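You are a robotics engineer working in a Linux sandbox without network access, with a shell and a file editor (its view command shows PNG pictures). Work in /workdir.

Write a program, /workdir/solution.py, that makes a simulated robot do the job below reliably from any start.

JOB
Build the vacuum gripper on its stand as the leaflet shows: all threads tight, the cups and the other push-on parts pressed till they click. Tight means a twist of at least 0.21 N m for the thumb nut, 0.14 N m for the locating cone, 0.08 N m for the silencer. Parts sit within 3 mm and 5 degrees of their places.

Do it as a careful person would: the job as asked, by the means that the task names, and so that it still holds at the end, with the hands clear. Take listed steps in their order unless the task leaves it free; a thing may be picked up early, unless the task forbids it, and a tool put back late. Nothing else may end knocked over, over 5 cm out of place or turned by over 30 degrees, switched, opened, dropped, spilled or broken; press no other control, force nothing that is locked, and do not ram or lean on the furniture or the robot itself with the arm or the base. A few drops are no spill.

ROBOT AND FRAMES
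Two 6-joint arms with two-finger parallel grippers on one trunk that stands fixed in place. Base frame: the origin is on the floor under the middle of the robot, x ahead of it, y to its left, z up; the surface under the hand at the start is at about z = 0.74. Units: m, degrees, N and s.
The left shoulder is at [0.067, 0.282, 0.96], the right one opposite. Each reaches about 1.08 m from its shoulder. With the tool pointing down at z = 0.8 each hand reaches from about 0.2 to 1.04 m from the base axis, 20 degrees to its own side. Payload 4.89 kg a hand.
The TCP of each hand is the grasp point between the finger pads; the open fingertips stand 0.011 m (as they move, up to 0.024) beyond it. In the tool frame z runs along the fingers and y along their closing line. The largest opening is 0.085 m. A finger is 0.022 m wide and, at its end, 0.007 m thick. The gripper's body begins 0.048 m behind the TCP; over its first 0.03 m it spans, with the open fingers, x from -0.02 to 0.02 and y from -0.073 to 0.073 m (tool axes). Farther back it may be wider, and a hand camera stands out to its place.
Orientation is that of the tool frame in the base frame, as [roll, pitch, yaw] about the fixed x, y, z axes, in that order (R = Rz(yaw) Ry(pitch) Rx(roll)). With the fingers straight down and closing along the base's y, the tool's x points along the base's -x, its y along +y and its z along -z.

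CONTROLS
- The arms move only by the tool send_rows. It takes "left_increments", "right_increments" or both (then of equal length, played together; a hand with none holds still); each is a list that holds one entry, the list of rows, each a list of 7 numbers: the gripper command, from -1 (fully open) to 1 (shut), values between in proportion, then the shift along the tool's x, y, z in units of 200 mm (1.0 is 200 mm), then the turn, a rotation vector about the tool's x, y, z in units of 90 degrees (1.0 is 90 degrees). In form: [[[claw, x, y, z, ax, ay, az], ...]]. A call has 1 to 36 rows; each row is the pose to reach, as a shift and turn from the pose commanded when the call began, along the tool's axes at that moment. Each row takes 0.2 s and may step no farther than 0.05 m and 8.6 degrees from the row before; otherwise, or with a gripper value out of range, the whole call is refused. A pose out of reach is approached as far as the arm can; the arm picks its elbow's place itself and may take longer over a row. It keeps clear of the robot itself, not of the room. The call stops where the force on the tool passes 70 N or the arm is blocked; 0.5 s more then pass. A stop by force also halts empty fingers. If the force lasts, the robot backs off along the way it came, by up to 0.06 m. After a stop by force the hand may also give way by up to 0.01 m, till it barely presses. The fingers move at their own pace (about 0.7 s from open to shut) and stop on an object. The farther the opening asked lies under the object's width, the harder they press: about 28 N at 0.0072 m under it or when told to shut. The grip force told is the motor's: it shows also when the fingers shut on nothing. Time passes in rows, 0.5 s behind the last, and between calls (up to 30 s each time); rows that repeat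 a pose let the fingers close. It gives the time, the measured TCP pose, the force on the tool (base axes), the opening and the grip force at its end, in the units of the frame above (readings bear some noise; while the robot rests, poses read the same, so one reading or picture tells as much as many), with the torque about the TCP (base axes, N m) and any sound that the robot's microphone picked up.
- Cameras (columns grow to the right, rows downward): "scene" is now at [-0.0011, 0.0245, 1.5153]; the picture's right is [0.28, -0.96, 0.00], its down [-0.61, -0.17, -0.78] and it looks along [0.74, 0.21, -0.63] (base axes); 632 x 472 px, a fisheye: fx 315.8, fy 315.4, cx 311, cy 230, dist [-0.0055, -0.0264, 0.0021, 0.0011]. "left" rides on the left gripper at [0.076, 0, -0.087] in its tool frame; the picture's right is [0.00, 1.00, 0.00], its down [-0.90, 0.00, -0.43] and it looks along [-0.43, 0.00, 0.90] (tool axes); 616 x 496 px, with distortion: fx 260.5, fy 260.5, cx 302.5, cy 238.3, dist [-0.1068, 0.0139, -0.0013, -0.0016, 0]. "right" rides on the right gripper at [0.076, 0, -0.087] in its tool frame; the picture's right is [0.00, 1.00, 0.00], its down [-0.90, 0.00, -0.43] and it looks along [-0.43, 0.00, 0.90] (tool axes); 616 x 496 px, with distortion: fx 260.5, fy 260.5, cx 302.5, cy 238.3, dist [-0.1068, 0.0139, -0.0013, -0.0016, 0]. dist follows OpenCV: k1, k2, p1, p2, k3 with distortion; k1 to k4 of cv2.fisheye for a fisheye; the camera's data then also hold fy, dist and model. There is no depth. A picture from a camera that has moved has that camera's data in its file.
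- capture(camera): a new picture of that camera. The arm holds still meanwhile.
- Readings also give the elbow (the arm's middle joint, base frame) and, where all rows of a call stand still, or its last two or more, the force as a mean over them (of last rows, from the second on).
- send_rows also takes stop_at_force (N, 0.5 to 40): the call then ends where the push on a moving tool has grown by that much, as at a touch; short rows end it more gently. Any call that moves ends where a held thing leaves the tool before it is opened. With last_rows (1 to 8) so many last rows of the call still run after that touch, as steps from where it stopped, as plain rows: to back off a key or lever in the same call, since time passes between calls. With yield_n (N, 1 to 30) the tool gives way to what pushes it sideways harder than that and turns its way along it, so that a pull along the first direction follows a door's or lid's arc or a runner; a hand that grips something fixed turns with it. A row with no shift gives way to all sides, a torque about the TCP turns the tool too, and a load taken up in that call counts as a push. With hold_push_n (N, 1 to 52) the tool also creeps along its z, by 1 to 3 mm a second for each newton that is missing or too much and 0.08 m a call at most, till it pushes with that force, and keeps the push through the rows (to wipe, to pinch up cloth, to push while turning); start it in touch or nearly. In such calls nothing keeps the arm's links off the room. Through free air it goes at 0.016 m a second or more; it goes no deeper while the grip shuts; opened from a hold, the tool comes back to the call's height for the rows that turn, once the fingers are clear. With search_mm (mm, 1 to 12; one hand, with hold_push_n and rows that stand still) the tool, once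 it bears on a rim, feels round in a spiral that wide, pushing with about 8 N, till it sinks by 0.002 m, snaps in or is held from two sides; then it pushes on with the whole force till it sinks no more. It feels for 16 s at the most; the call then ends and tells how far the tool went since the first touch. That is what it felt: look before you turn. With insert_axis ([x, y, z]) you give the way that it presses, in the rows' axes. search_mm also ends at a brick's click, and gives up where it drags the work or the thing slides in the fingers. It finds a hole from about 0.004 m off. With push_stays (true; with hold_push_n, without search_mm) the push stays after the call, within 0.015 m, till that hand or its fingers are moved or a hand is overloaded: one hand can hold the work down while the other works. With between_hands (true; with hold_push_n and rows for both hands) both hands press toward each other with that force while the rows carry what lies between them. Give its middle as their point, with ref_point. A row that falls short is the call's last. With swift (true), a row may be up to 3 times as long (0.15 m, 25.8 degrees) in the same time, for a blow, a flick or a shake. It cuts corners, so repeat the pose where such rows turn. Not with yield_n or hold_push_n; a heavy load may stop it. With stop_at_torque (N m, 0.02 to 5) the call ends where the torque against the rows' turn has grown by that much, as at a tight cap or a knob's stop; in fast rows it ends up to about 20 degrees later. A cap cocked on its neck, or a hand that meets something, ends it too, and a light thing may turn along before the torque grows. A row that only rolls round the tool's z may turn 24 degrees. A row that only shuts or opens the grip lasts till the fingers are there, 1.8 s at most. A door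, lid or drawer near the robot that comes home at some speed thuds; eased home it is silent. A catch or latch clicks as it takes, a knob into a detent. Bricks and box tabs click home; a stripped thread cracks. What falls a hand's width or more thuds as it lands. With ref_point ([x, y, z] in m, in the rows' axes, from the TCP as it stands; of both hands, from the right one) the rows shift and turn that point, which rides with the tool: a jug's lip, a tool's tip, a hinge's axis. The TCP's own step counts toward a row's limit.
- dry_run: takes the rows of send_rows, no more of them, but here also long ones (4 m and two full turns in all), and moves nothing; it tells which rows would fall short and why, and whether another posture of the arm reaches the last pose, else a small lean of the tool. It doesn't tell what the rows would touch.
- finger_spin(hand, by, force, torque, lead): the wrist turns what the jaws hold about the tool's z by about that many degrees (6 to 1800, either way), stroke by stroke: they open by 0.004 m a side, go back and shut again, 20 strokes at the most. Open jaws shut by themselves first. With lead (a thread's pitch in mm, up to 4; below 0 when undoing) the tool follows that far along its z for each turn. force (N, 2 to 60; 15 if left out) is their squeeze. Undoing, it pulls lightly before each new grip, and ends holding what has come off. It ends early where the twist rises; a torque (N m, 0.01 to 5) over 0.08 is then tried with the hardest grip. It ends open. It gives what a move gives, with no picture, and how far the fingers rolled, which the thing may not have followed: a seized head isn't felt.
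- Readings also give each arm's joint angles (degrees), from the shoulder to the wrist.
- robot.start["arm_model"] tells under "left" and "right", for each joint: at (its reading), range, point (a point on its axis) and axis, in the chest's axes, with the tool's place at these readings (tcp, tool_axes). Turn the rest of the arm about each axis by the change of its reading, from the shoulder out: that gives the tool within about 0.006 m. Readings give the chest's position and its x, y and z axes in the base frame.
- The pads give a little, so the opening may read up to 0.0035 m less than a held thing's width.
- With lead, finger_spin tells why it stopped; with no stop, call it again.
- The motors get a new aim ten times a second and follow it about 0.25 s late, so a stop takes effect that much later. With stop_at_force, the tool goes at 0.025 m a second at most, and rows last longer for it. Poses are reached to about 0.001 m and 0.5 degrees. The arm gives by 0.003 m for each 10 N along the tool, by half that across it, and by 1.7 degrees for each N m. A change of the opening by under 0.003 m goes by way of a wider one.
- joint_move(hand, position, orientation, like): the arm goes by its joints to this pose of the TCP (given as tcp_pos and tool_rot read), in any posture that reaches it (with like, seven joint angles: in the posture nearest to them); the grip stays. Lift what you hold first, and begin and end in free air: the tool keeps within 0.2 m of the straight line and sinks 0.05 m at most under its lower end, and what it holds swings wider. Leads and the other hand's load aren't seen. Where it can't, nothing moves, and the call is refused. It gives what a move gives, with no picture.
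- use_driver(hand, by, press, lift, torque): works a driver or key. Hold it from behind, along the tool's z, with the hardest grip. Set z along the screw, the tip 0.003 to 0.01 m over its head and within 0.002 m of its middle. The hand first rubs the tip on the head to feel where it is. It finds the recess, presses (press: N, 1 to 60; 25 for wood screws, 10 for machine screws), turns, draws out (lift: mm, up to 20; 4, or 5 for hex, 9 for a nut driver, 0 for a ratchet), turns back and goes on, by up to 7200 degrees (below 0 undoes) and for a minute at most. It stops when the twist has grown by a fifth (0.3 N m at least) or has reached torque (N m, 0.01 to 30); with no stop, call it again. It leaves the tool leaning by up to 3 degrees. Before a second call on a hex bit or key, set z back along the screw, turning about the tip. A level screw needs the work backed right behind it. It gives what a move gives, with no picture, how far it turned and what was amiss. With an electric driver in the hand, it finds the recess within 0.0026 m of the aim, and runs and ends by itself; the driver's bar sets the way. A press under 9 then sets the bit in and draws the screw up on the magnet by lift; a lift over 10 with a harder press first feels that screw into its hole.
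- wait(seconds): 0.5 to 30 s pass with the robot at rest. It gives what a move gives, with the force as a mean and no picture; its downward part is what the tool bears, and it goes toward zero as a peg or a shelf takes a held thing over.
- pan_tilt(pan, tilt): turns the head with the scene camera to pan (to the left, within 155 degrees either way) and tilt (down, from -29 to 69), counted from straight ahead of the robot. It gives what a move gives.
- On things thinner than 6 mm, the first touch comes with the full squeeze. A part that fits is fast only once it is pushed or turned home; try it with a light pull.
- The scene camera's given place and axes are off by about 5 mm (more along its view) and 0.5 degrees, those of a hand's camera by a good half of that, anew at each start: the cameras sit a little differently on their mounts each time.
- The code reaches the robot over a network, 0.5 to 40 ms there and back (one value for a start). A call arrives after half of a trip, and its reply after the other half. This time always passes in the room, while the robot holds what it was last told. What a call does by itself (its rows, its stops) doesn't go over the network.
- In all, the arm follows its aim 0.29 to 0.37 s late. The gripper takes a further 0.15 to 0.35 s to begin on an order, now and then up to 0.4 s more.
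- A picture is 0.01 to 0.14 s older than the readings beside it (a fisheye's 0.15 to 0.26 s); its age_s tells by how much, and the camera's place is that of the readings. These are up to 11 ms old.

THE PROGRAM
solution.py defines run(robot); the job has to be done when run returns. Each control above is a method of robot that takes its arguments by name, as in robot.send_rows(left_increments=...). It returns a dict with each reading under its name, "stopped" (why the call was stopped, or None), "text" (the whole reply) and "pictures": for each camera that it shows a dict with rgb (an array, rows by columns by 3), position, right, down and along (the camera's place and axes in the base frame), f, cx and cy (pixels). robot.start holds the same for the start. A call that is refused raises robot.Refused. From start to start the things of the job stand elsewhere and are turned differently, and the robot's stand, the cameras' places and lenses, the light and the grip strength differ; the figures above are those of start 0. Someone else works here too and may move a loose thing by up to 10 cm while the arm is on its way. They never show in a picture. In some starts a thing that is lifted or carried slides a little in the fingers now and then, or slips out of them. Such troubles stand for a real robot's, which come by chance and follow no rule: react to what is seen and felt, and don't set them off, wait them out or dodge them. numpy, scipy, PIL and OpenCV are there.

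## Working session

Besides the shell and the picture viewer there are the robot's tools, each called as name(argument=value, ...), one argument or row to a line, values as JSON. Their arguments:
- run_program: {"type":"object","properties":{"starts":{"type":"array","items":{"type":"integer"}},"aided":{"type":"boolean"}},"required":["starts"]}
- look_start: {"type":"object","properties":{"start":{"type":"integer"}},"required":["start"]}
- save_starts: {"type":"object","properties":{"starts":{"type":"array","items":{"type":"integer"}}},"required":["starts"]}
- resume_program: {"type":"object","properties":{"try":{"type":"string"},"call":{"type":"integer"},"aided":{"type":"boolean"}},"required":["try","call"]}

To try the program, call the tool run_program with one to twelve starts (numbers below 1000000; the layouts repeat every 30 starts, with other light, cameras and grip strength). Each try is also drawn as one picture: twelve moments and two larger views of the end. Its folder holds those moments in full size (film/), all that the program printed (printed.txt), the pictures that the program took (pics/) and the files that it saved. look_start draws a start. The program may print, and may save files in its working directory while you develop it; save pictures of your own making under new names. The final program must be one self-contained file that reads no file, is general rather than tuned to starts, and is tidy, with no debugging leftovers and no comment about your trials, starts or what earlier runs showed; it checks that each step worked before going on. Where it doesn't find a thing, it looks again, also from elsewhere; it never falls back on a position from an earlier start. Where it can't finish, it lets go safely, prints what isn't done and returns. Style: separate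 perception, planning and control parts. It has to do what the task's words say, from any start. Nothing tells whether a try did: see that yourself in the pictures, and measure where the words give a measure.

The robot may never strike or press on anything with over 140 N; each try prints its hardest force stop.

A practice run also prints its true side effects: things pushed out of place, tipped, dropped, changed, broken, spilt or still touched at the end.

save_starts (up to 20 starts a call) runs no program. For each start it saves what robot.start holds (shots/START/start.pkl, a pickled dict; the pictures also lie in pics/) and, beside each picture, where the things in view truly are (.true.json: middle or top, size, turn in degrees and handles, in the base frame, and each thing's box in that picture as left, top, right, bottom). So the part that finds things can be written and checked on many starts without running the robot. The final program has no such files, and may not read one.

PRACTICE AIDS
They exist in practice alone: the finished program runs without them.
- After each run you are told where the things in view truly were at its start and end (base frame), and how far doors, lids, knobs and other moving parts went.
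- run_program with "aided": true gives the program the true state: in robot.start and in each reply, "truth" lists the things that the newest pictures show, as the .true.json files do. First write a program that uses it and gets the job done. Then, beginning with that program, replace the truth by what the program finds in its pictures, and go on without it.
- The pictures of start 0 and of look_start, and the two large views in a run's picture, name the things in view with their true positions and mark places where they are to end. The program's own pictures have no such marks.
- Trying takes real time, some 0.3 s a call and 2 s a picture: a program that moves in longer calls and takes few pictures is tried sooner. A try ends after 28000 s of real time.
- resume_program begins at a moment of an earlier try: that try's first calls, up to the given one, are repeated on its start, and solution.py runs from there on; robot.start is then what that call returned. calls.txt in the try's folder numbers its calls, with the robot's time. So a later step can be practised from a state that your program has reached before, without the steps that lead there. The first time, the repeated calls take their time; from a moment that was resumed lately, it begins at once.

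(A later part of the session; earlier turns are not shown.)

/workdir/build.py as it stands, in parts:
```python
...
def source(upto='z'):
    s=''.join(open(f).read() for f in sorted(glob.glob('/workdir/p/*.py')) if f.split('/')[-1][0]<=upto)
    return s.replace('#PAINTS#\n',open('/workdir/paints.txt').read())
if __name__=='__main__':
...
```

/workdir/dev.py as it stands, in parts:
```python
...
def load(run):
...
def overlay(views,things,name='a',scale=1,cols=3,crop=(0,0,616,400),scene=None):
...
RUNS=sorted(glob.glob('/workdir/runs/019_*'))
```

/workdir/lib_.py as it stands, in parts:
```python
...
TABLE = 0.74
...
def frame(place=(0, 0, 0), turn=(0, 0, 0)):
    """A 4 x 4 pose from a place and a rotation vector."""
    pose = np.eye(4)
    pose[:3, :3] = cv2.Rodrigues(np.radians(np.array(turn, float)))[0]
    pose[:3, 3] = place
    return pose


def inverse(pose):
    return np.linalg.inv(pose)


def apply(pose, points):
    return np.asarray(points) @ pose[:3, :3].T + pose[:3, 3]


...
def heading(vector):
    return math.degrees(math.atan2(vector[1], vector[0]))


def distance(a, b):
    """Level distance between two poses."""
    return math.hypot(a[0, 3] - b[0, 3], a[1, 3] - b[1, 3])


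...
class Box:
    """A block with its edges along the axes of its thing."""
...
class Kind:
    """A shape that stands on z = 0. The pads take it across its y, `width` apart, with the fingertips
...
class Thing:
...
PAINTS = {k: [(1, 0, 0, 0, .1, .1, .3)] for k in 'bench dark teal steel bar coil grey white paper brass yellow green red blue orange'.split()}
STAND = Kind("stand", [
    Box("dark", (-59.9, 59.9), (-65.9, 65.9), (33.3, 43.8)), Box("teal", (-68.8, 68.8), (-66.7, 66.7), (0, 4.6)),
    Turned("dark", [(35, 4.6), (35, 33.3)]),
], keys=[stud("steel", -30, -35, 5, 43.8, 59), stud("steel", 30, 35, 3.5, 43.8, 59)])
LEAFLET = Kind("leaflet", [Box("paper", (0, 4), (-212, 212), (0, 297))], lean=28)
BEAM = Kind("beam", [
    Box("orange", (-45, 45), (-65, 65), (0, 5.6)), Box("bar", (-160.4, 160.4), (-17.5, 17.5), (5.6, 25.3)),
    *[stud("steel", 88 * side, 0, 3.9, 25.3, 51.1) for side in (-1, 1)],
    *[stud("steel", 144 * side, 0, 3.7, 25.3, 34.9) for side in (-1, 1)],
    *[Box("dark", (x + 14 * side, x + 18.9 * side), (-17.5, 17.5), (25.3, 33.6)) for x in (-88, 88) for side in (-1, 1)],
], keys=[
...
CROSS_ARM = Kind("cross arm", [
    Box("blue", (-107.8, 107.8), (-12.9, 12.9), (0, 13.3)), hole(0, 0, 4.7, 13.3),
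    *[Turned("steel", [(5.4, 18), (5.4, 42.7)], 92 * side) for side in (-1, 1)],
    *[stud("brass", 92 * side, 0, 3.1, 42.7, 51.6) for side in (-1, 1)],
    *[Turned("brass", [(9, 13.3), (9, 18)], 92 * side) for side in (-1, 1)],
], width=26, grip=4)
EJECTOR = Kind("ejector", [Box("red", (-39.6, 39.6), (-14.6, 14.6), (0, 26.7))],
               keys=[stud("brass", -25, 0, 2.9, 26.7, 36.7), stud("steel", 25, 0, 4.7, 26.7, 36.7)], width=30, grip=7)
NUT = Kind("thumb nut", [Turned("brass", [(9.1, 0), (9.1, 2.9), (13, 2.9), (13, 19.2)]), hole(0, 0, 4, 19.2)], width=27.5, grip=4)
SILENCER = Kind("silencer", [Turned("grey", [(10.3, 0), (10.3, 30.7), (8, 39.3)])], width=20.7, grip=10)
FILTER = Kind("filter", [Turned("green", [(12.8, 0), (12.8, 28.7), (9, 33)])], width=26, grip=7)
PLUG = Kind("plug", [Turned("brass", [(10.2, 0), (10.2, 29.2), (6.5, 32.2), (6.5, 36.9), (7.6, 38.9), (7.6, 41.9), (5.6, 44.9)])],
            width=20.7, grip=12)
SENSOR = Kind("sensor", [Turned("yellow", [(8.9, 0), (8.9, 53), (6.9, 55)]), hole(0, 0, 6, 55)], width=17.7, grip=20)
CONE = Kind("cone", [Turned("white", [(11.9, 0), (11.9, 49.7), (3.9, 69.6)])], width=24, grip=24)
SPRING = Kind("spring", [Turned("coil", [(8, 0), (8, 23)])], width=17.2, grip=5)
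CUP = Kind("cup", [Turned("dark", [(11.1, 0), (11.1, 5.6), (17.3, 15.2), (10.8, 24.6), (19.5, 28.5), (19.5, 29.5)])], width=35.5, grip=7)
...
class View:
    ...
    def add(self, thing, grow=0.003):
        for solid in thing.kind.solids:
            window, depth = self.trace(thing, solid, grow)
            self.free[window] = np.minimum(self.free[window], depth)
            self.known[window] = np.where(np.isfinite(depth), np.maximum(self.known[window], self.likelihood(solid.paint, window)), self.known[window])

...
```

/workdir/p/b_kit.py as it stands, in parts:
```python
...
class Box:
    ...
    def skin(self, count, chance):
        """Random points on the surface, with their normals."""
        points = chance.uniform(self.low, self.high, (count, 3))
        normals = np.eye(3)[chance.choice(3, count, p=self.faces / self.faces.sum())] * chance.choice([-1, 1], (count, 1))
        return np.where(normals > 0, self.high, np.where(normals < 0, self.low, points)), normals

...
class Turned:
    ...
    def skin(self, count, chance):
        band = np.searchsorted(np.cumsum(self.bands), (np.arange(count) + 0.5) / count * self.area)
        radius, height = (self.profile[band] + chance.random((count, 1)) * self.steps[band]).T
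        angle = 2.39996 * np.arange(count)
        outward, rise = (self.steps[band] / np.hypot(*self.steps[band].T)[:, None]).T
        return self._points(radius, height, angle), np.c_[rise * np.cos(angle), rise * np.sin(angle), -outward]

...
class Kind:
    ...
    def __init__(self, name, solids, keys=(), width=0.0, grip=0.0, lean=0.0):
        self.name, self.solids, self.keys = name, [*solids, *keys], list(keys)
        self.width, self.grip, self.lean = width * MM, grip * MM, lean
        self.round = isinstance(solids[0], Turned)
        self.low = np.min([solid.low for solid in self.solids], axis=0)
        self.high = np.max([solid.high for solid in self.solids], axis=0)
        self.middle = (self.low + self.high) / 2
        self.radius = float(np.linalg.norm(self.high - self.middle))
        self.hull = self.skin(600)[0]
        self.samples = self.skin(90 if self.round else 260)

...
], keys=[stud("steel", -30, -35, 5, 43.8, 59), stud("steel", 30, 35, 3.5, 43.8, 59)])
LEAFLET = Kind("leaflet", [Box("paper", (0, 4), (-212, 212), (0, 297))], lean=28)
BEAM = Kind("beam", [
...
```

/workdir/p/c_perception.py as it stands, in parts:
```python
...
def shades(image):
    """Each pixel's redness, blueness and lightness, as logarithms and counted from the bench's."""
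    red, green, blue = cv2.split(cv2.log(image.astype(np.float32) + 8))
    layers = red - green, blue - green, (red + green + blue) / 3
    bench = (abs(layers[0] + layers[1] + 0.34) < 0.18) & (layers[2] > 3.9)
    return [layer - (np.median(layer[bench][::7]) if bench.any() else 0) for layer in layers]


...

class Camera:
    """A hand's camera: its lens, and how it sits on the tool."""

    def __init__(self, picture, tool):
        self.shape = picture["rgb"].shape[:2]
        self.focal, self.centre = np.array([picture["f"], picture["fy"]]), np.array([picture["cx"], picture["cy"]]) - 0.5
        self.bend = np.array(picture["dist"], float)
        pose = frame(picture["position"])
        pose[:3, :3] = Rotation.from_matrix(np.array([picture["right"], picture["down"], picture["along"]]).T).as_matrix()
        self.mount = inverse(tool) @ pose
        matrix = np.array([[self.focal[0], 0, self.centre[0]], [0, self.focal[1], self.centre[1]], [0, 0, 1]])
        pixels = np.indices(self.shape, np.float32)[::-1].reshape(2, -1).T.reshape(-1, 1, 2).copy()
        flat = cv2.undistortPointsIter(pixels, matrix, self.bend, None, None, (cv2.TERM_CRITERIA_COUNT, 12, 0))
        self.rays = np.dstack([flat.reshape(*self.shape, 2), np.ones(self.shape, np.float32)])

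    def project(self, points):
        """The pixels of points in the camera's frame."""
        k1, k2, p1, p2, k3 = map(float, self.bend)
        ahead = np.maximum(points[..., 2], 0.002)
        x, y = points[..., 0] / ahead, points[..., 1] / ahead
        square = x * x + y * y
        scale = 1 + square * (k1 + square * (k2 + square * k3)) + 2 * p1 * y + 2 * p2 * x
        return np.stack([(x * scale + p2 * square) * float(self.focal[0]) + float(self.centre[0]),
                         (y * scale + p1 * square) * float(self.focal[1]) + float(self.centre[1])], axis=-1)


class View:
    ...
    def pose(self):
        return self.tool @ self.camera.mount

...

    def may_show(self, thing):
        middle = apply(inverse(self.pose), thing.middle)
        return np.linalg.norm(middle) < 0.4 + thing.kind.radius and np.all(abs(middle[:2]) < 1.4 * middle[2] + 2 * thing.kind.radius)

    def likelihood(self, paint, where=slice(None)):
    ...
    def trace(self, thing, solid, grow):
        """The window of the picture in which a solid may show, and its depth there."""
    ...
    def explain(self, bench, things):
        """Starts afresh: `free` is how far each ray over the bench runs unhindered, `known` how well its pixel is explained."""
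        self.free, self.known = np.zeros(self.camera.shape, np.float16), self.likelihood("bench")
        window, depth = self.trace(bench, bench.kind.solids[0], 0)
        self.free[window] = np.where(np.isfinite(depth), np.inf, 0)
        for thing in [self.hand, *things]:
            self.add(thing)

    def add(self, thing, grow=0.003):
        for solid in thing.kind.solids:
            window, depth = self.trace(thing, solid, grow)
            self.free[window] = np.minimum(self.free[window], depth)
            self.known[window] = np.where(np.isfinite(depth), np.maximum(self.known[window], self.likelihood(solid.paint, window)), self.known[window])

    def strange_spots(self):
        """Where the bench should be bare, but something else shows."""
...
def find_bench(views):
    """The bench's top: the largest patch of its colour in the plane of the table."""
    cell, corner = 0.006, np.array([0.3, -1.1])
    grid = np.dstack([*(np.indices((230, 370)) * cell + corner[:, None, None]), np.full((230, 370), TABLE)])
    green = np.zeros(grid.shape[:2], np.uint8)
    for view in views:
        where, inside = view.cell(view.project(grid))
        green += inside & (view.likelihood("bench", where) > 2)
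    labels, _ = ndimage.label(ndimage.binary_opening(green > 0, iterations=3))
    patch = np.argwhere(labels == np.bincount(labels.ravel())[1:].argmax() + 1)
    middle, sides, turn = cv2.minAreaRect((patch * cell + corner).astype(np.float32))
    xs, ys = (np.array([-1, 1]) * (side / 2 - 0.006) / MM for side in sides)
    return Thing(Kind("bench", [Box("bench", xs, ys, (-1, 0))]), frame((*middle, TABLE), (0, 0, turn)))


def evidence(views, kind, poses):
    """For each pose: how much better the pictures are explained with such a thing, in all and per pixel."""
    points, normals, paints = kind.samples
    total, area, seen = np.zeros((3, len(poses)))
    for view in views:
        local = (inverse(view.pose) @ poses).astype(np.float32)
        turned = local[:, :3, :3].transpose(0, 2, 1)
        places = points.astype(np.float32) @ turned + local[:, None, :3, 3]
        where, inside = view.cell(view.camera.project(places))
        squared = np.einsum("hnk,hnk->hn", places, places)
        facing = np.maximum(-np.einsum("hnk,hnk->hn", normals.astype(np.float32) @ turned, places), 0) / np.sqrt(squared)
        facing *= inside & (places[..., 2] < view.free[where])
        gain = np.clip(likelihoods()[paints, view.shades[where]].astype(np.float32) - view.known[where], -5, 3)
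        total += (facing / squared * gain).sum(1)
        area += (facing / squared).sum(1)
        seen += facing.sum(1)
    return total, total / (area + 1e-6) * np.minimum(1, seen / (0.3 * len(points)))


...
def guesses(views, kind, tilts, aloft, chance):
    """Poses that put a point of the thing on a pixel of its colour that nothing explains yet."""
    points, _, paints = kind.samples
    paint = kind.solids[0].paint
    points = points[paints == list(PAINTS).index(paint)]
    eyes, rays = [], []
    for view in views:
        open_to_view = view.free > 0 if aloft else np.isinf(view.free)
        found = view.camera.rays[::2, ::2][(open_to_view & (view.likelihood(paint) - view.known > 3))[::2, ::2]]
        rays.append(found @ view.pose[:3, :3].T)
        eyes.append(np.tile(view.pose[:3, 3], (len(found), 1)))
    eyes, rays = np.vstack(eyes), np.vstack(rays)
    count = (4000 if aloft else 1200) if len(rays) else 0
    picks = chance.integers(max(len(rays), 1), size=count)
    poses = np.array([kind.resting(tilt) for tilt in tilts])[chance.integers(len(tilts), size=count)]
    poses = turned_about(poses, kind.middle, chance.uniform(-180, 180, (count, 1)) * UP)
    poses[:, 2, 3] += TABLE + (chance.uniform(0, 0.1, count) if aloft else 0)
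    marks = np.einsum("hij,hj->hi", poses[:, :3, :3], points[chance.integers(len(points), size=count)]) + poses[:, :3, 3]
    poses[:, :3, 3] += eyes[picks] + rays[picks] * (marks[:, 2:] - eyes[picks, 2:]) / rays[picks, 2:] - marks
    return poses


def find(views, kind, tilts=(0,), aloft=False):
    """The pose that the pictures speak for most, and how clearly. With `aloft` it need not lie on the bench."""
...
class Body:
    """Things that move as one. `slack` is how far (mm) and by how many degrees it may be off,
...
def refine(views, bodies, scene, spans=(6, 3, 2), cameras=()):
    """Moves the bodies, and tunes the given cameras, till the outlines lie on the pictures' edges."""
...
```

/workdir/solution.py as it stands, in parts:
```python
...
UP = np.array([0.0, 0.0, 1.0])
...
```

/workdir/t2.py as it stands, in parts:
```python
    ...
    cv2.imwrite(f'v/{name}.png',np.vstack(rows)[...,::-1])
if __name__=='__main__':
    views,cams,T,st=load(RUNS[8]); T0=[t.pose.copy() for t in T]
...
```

View /workdir/v/a.png

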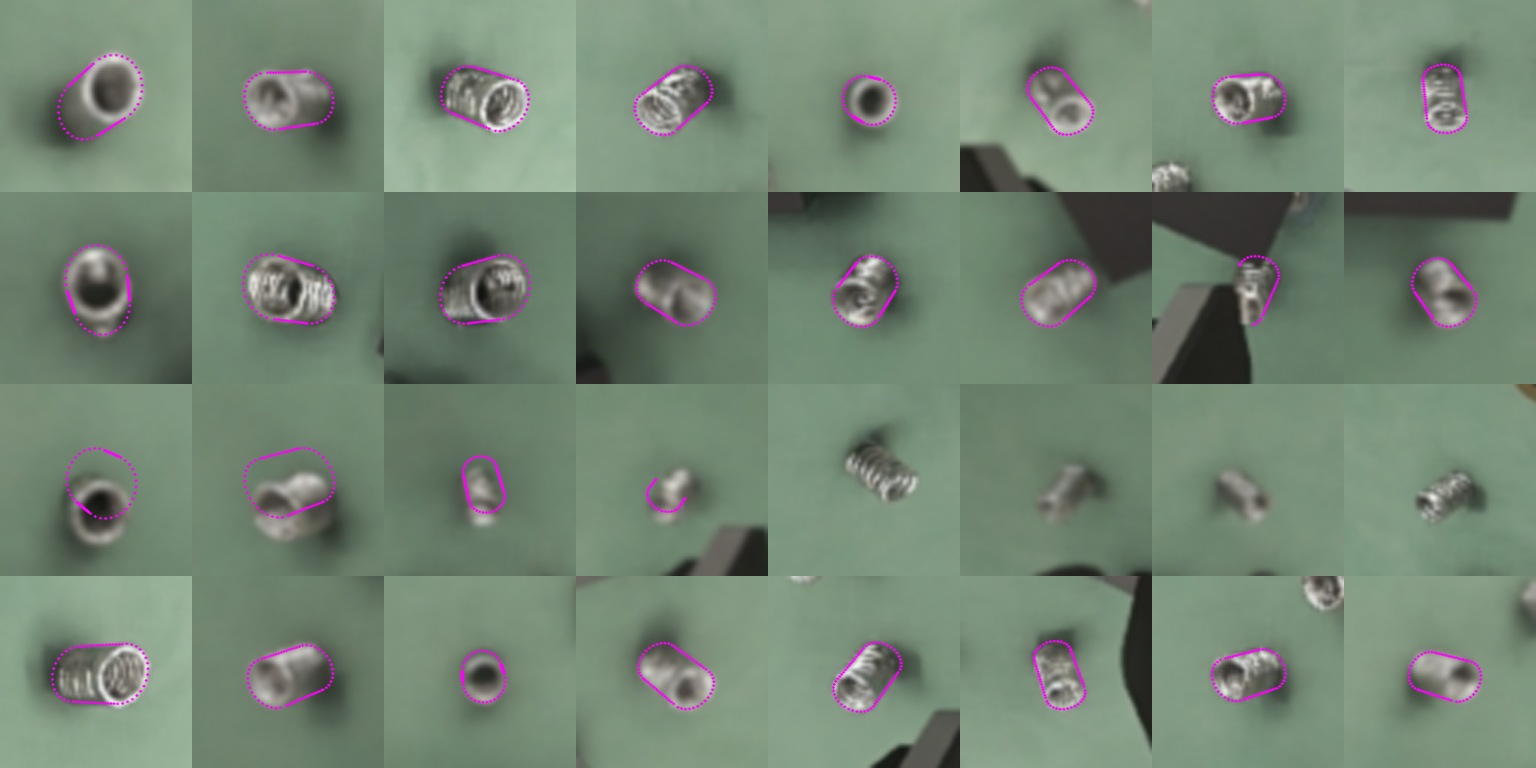

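```bash
cd /workdir && cat > learn.py <<'E'
from dev import *
P=list(PAINTS); rng=np.random.default_rng(0)
def labels(v,bench,things):
    lab=np.full(v.camera.shape,-1); dep=np.full(v.camera.shape,np.inf); own=np.full(v.camera.shape,-1)
    for n,t in enumerate([bench,*things,v.hand]):
        for s in t.kind.solids:
            w,d=v.trace(t,s,.003 if t is v.hand else 0); m=d<dep[w]
            dep[w][m]=d[m]; lab[w][m]=-1 if t is v.hand else P.index(s.paint); own[w][m]=n
    return lab,own
def gmm(X,k):
    o=np.argsort(X[:,2]); mu=np.array([c.mean(0) for c in np.array_split(X[o],k)]); sd=np.tile(X.std(0),(k,1)); w=np.ones(k)/k
    for _ in range(60):
        L=w*np.exp(-.5*(((X[:,None]-mu)/sd)**2).sum(2))/sd.prod(1); L/=L.sum(1,keepdims=True)+.05
        n=L.sum(0); w=n/n.sum(); mu=L.T@X/n[:,None]; sd=np.sqrt(np.einsum('nk,nkd->kd',L,(X[:,None]-mu)**2)/n[:,None]+np.array([.02,.02,.08])**2)
    return [(round(float(a),2),*[round(float(x),2) for x in b],*[round(float(x),2) for x in c]) for a,b,c in zip(w,mu,sd)]
def fit(S):
    K=dict(bench=3,dark=2,teal=2,steel=2,bar=3,coil=2,grey=2,white=2,paper=2,brass=3,yellow=2,green=2,red=3,blue=3,orange=2); out={}
    for p in P:
        X=np.vstack(S[p]) if S[p] else np.zeros((0,3))
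        out[p]=gmm(X[rng.permutation(len(X))[:20000]],K[p]) if len(X)>200 else out['white' if p=='paper' else 'dark']
    txt='# The shades of the paints, as mixtures: weight, means of redness, blueness and lightness, and their spreads.\nPAINTS = {\n'
    for p in P: txt+='    "%s": [%s],\n'%(p,(',\n'+' '*(len(p)+9)).join(', '.join(str(c) for c in out[p][i:i+2]) for i in range(0,len(out[p]),2)))
    open('paints.txt','w').write(txt+'}\n'); print(txt)
if __name__=='__main__':
    S={p:[] for p in P}
    for run in RUNS:
        views,cams,T,st=load(run); f=run+'/fit.pkl'
        if os.path.exists(f):
            D=pickle.load(open(f,'rb')); T=[Thing(getattr(lib_,k),p) for k,p in D['things']]
            for c,m in zip(cams,D['mounts']): c.mount=m
        else:
            refine(views,[Body([t],(.3,.3,0,0,0,1)) for t in T if t.kind is not SPRING],T,(8,4,2),cams)
        bench=Thing(Kind('bench',[Box('bench',(-250,250),(-480,480),(-1,0))]),frame((.88,0,TABLE))) if os.path.exists(f) else Thing(Kind('bench',[Box('bench',(-100,100),(-150,150),(-1,0))]),frame((.8,-.33,TABLE)))
        for v in views:
            lab,own=labels(v,bench,T); F=np.dstack(shades(v.image))
            for i,p in enumerate(P):
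                m=cv2.erode((lab==i).astype(np.uint8),np.ones((5,5) if p=='bench' else (3,3)))>0
                if p=='bench':
                    near=cv2.dilate((own>0).astype(np.uint8),np.ones((21,21)))>0
                    X=F[m&near]; S[p].append(X[rng.permutation(len(X))[:300]])
                if p=='dark':
                    X=F[m&np.isin(own,[n+1 for n,t in enumerate(T) if t.kind is CUP])]; S[p].append(X[rng.permutation(len(X))[:600]])
                X=F[m]; S[p].append(X[rng.permutation(len(X))[:400]])
    fit(S)
E
time python learn.py
```

```text
# The shades of the paints, as mixtures: weight, means of redness, blueness and lightness, and their spreads.
PAINTS = {
    "bench": [(0.04, 0.01, 0.0, -0.6, 0.03, 0.02, 0.28), (0.28, 0.0, -0.0, -0.01, 0.02, 0.02, 0.14),
              (0.68, 0.0, 0.0, 0.0, 0.02, 0.02, 0.13)],
    "dark": [(0.13, 0.13, 0.04, -1.46, 0.06, 0.04, 0.41), (0.87, 0.19, 0.1, -0.71, 0.03, 0.03, 0.24)],
    "teal": [(0.13, 0.13, 0.04, -1.46, 0.06, 0.04, 0.41), (0.87, 0.19, 0.1, -0.71, 0.03, 0.03, 0.24)],
    "steel": [(0.53, 0.23, -0.04, -0.31, 0.19, 0.11, 0.26), (0.47, 0.2, 0.1, 0.05, 0.04, 0.03, 0.31)],
    "bar": [(0.12, 0.57, -0.12, -0.59, 0.16, 0.1, 0.37), (0.2, 0.06, 0.02, -0.63, 0.05, 0.03, 0.35),
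            (0.67, 0.2, 0.1, 0.2, 0.03, 0.02, 0.23)],
    "coil": [(0.11, 0.13, 0.04, -0.68, 0.05, 0.03, 0.39), (0.89, 0.17, 0.09, -0.06, 0.03, 0.03, 0.28)],
    "grey": [(0.3, 0.11, 0.06, -0.73, 0.04, 0.03, 0.21), (0.7, 0.18, 0.11, -0.15, 0.03, 0.02, 0.28)],
    "white": [(0.3, 0.17, -0.01, -0.11, 0.03, 0.03, 0.2), (0.7, 0.2, 0.03, 0.35, 0.03, 0.03, 0.18)],
    "paper": [(0.3, 0.17, -0.01, -0.11, 0.03, 0.03, 0.2), (0.7, 0.2, 0.03, 0.35, 0.03, 0.03, 0.18)],
    "brass": [(0.39, 0.1, -0.28, -0.75, 0.06, 0.07, 0.17), (0.47, 0.28, -0.21, -0.28, 0.04, 0.04, 0.25),
              (0.14, 0.2, -0.06, -0.19, 0.05, 0.08, 0.5)],
    "yellow": [(0.27, 0.15, -0.57, -0.51, 0.03, 0.08, 0.18), (0.73, 0.2, -0.6, -0.09, 0.03, 0.08, 0.22)],
    "green": [(0.73, -0.57, -0.34, -0.51, 0.06, 0.03, 0.33), (0.27, -0.4, -0.25, -0.23, 0.08, 0.04, 0.39)],
    "red": [(0.28, 1.09, -0.19, -1.18, 0.11, 0.05, 0.2), (0.43, 1.28, -0.09, -0.67, 0.06, 0.03, 0.23),
            (0.29, 0.74, -0.03, -0.53, 0.32, 0.05, 0.39)],
    "blue": [(0.3, -0.45, 0.52, -1.03, 0.06, 0.04, 0.18), (0.62, -0.26, 0.59, -0.44, 0.04, 0.04, 0.25),
             (0.08, -0.21, 0.44, -0.48, 0.08, 0.08, 0.47)],
    "orange": [(0.63, 0.8, -0.45, -0.21, 0.04, 0.06, 0.19), (0.37, 0.71, -0.3, -0.02, 0.06, 0.08, 0.16)],

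real	1m2.761s
user	1m0.107s
sys	0m1.743s
```

```bash
cd /workdir && python - <<'E'
s=open('paints.txt').read()
import re
s=re.sub(r'"paper": \[.*\]','"paper": [(1, 0.18, 0.08, 0.6, 0.06, 0.06, 0.2)]',s)
s=re.sub(r'"teal": \[.*\]','"teal": [(1, 0.0, 0.1, -0.3, 0.1, 0.1, 0.4)]',s)
open('paints.txt','w').write(s)
E
cat > t3.py <<'E'
from dev import *
KN={v:k for k,v in vars(lib_).items() if isinstance(v,Kind)}
for run in [RUNS[int(i)] for i in sys.argv[1].split(',')]:
    views,cams,T,st=load(run); t0=time.time()
    bench=find_bench(views); found=[]; out=[]
    def seek(kinds):
        for v in views: v.explain(bench,found)
        for k in kinds:
            p,s=find(views,k); 
            if p is None: out.append(k.name+' none'); continue
            t=Thing(k,p); found.append(t); out.append('%s %.1f'%(k.name[:3],s))
            for v in views: v.add(t)
    seek([LEAFLET,STAND,BEAM,CROSS_ARM,CROSS_ARM,EJECTOR]); t1=time.time()
    refine(views,[Body([t],(5,5,0,0,0,3)) for t in found[1:]],found,(10,7,4,3),cams); t2=time.time()
    seek([CONE,CONE,SENSOR,FILTER,PLUG,NUT,NUT,CUP,CUP,CUP,CUP,SILENCER]+[SPRING]*4); t3=time.time()
    before=[t.pose.copy() for t in found]
    refine(views,[Body([t],(1,1,0,0,0,1)) for t in found[1:]],found,(3,2),cams); t4=time.time()
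    err=lambda ps:max((min(distance(t.pose,p) for p,f in zip(ps,found) if f.kind is t.kind)*1000,t.kind.name) for t in T)
    print(run[-2:],' '.join(out)); print('   t',np.diff([t0,t1,t2,t3,t4]),'err',err(before),err([f.pose for f in found]),'stand',found[1].pose[:2,3]*1000,round(heading(found[1].pose[:,0]),1),'leaf',found[0].pose[:2,3]*1000,round(heading(found[0].pose[:,0]),1),'bench',bench.pose[:2,3],bench.kind.high[:2])
    for v in views: v.explain(bench,found)
    print('   extra',[(k.name[:3],round(find(views,k)[1],1)) for k in (CONE,NUT,CUP,SILENCER,SPRING)],'spots',[np.round(s[:2],2).tolist() for v in views for s in v.strange_spots()][:8])
    pickle.dump(dict(things=[(KN[t.kind],t.pose) for t in found],mounts=[c.mount for c in cams]),open(run+'/fit.pkl','wb'))
overlay([views[i] for i in (2,4,7,12,15,17)],found)
E
python t3.py 8,9
```

```text
52 lea 1.8 sta 2.8 bea 2.7 cro 2.4 cro 2.3 eje 2.5 con 2.9 con 3.0 sen 2.3 fil 3.0 plu 2.7 thu 1.8 thu 2.4 cup 3.0 cup 3.0 cup 2.9 cup 1.5 sil 3.0 spr 2.9 spr 3.0 spr 3.0 spr 2.7
   t [11.81  2.48 14.57  1.71] err (398.7447909949391, 'cone') (399.5937364707674, 'cone') stand [854.98 -50.1 ] -89.9 leaf [865.89   4.48] 135.8 bench [ 0.97 -0.05] [0.66 0.36]
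   extra [('con', 3.0), ('thu', 2.7), ('cup', 2.9), ('sil', 2.9), ('spr', 2.8)] spots [[0.77, 0.6], [0.72, 0.59], [0.93, 0.6], [0.7, -0.06], [0.73, -0.1], [0.98, -0.43], [1.05, -0.42], [1.17, -0.23]]
57 lea 0.5 sta 2.9 bea 2.5 cro 2.5 cro 2.4 eje 2.8 con 2.5 con 2.7 sen 2.3 fil 2.9 plu 2.7 thu 2.4 thu 2.8 cup 3.0 cup 1.1 cup 3.0 cup 3.0 sil 2.7 spr 2.8 spr 2.9 spr 3.0 spr 3.0
   t [11.44  1.83 11.77  1.93] err (599.4310575502553, 'cone') (599.562682649284, 'cone') stand [854.98 150.17] -89.9 leaf [906.25  61.01] -130.3 bench [0.98 0.15] [0.66 0.36]
   extra [('con', 2.8), ('thu', 2.9), ('cup', 2.8), ('sil', 2.9), ('spr', 3.0)] spots [[0.72, 0.8], [0.92, 0.8], [0.71, 0.14], [0.84, 0.79], [0.96, 0.79], [1.1, 0.16], [1.1, 0.25], [1.11, 0.23]]
```

View /workdir/v/a.png

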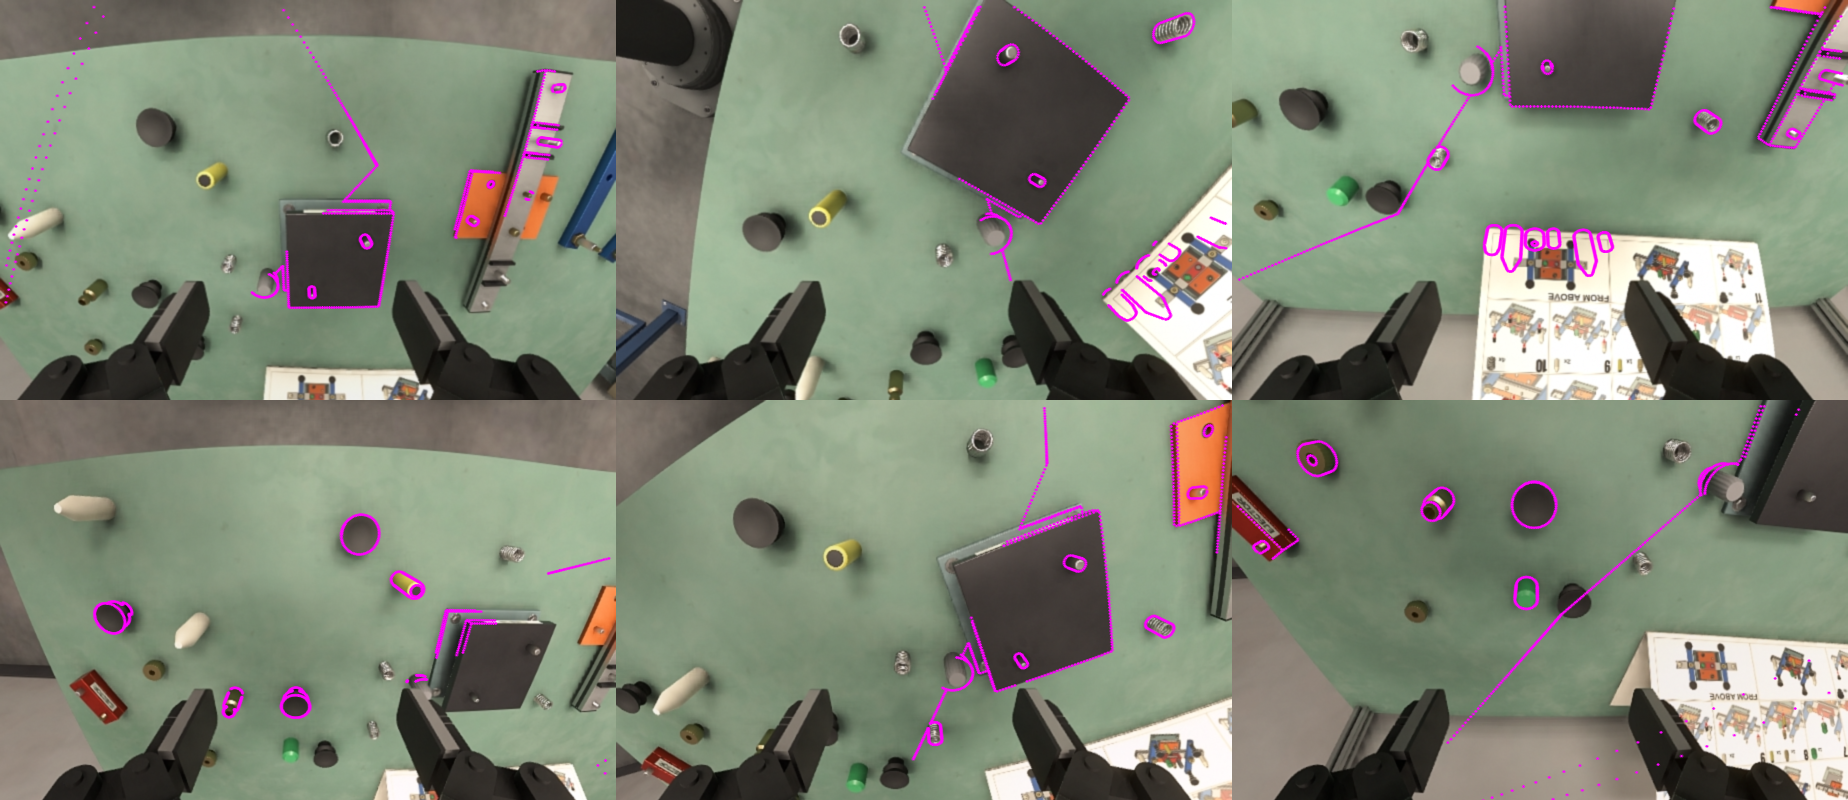

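```bash
cd /workdir && python - <<'E'
s=open('p/c_perception.py').read()
s=s.replace("""    total, area, seen = np.zeros((3, len(poses)))
    for view in views:
        local = (inverse(view.pose) @ poses).astype(np.float32)
""","""    total, seen = np.zeros((2, len(poses)))
    for view in views:
        local = (inverse(view.pose) @ poses).astype(np.float32)
        near = in_sight(local[:, :3, :3] @ kind.middle + local[:, :3, 3], kind.radius)
        local = local[near]
""")
s=s.replace("""        squared = np.einsum("hnk,hnk->hn", places, places)
        facing = np.maximum(-np.einsum("hnk,hnk->hn", normals.astype(np.float32) @ turned, places), 0) / np.sqrt(squared)
        facing *= inside & (places[..., 2] < view.free[where])
""","""        facing = np.maximum(-np.einsum("hnk,hnk->hn", normals.astype(np.float32) @ turned, places), 0)
        facing *= (inside & (places[..., 2] < view.free[where])) / np.sqrt(np.einsum("hnk,hnk->hn", places, places))
""")
s=s.replace("""        total += (facing / squared * gain).sum(1)
        area += (facing / squared).sum(1)
        seen += facing.sum(1)
    return total, total / (area + 1e-6) * np.minimum(1, seen / (0.3 * len(points)))
""","""        total[near] += (facing * gain).sum(1)
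        seen[near] += facing.sum(1)
    return total, total / np.maximum(seen, 0.12 * len(points))
""")
s=s.replace("""    def may_show(self, thing):
        middle = apply(inverse(self.pose), thing.middle)
        return np.linalg.norm(middle) < 0.4 + thing.kind.radius and np.all(abs(middle[:2]) < 1.4 * middle[2] + 2 * thing.kind.radius)
""","""    def may_show(self, thing):
        return in_sight(apply(inverse(self.pose), thing.middle), thing.kind.radius)
""")
s=s.replace('''class Camera:''','''def in_sight(middles, radius):
    """Whether balls, given in a camera's frame, may show in its picture and are near enough to tell much."""
    return (np.linalg.norm(middles, axis=-1) < 0.45 + radius) & (abs(middles[..., :2]).max(-1) < 1.4 * middles[..., 2] + 2 * radius)


class Camera:''')
s=s.replace("""            self.free[window] = np.minimum(self.free[window], depth)
""","""            self.free[window] = np.minimum(self.free[window], depth * (1e-3 if thing.kind is LEAFLET else 1))
""")
s=s.replace("""    def add(self, thing, grow=0.003):
        for solid in thing.kind.solids:
            window, depth = self.trace(thing, solid, grow)""","""    def add(self, thing):
        for solid in thing.kind.solids:
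            window, depth = self.trace(thing, solid, 0.012 if thing.kind is LEAFLET else 0.003)""")
s=s.replace("(side / 2 - 0.006)","(side / 2 - 0.015)")
s=s.replace("chance.uniform(-180, 180, (count, 1)) * UP)","chance.uniform(-1, 1, (count, 1)) * (30 if kind is LEAFLET else 180) * UP)")
open('p/c_perception.py','w').write(s)
s=open('p/b_kit.py').read()
s=s.replace("self.skin(90 if self.round else 260)","self.skin(round(50 + 1800 * self.radius))")
s=s.replace("""[Box("paper", (0, 4), (-212, 212), (0, 297))], lean=28)""","""[Box("paper", (0, 4), (-214, 214), (0, 297)), Box("paper", (4, 90), (-214, 214), (0, 160))], lean=28)""")
open('p/b_kit.py','w').write(s)
E
python t3.py 8,9,0
```

```text
52 lea 2.6 sta 2.9 bea 2.6 cro 2.3 cro 2.3 eje 2.5 con 3.0 con 3.0 sen 2.5 fil 3.0 plu 2.7 thu 2.5 thu 1.6 cup 2.9 cup 3.0 cup 2.9 cup 1.2 sil 1.8 spr 3.0 spr 2.9 spr 2.9 spr 1.9
   t [10.52  3.5   9.08  3.46] err (353.23003057868635, 'plug') (352.9235816927806, 'plug') stand [854.94 -50.03] 90.1 leaf [1107.08 -109.39] -5.3 bench [ 0.97 -0.05] [0.65 0.35]
   extra [('con', 0.9), ('thu', 2.7), ('cup', 2.3), ('sil', 0.6), ('spr', 2.3)] spots [[0.98, -0.43], [1.28, 0.1], [0.73, -0.57], [0.98, -0.44], [0.73, -0.58], [0.98, -0.44], [0.97, -0.43], [0.98, -0.44]]
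57 lea 2.5 sta 3.0 bea 2.5 cro 2.7 cro 2.7 eje 2.8 con 2.7 con 2.9 sen 2.1 fil 2.9 plu 2.8 thu 2.6 thu 2.7 cup 1.8 cup 1.9 cup 2.9 cup 0.7 sil 2.2 spr 2.7 spr 2.6 spr 2.5 spr 2.6
   t [7.68 1.88 9.9  2.32] err (288.39021848314604, 'thumb nut') (289.8497849521662, 'thumb nut') stand [855.67 148.14] -179.8 leaf [1101.91  249.44] -7.4 bench [0.98 0.15] [0.65 0.35]
   extra [('con', 0.7), ('thu', 2.3), ('cup', 2.8), ('sil', 1.5), ('spr', 1.9)] spots [[0.64, 0.79], [0.7, 0.79], [1.05, -0.25], [0.87, -0.31], [0.93, -0.21], [0.92, -0.22], [0.87, -0.32], [0.93, -0.22]]
32 lea 2.6 sta 3.0 bea 2.7 cro 2.7 cro 2.7 eje 3.0 con 3.0 con 3.0 sen 2.6 fil 3.0 plu 2.7 thu 2.6 thu 2.4 cup 2.0 cup 3.0 cup 2.7 cup 3.0 sil 2.6 spr 2.9 spr 2.9 spr 2.9 spr 2.8
   t [7.76 2.72 8.14 2.74] err (155.98976820482258, 'thumb nut') (154.80399765712204, 'thumb nut') stand [854.86 -49.89] 90.0 leaf [1076.61  -31.7 ] 2.2 bench [ 0.98 -0.05] [0.35 0.64]
   extra [('con', 1.4), ('thu', 2.2), ('cup', 1.7), ('sil', 1.9), ('spr', 0.7)] spots [[0.84, -0.25], [0.94, -0.39], [0.93, -0.37], [0.83, -0.25], [0.83, -0.24], [1.23, 0.2], [1.22, 0.19], [0.83, -0.22]]
```

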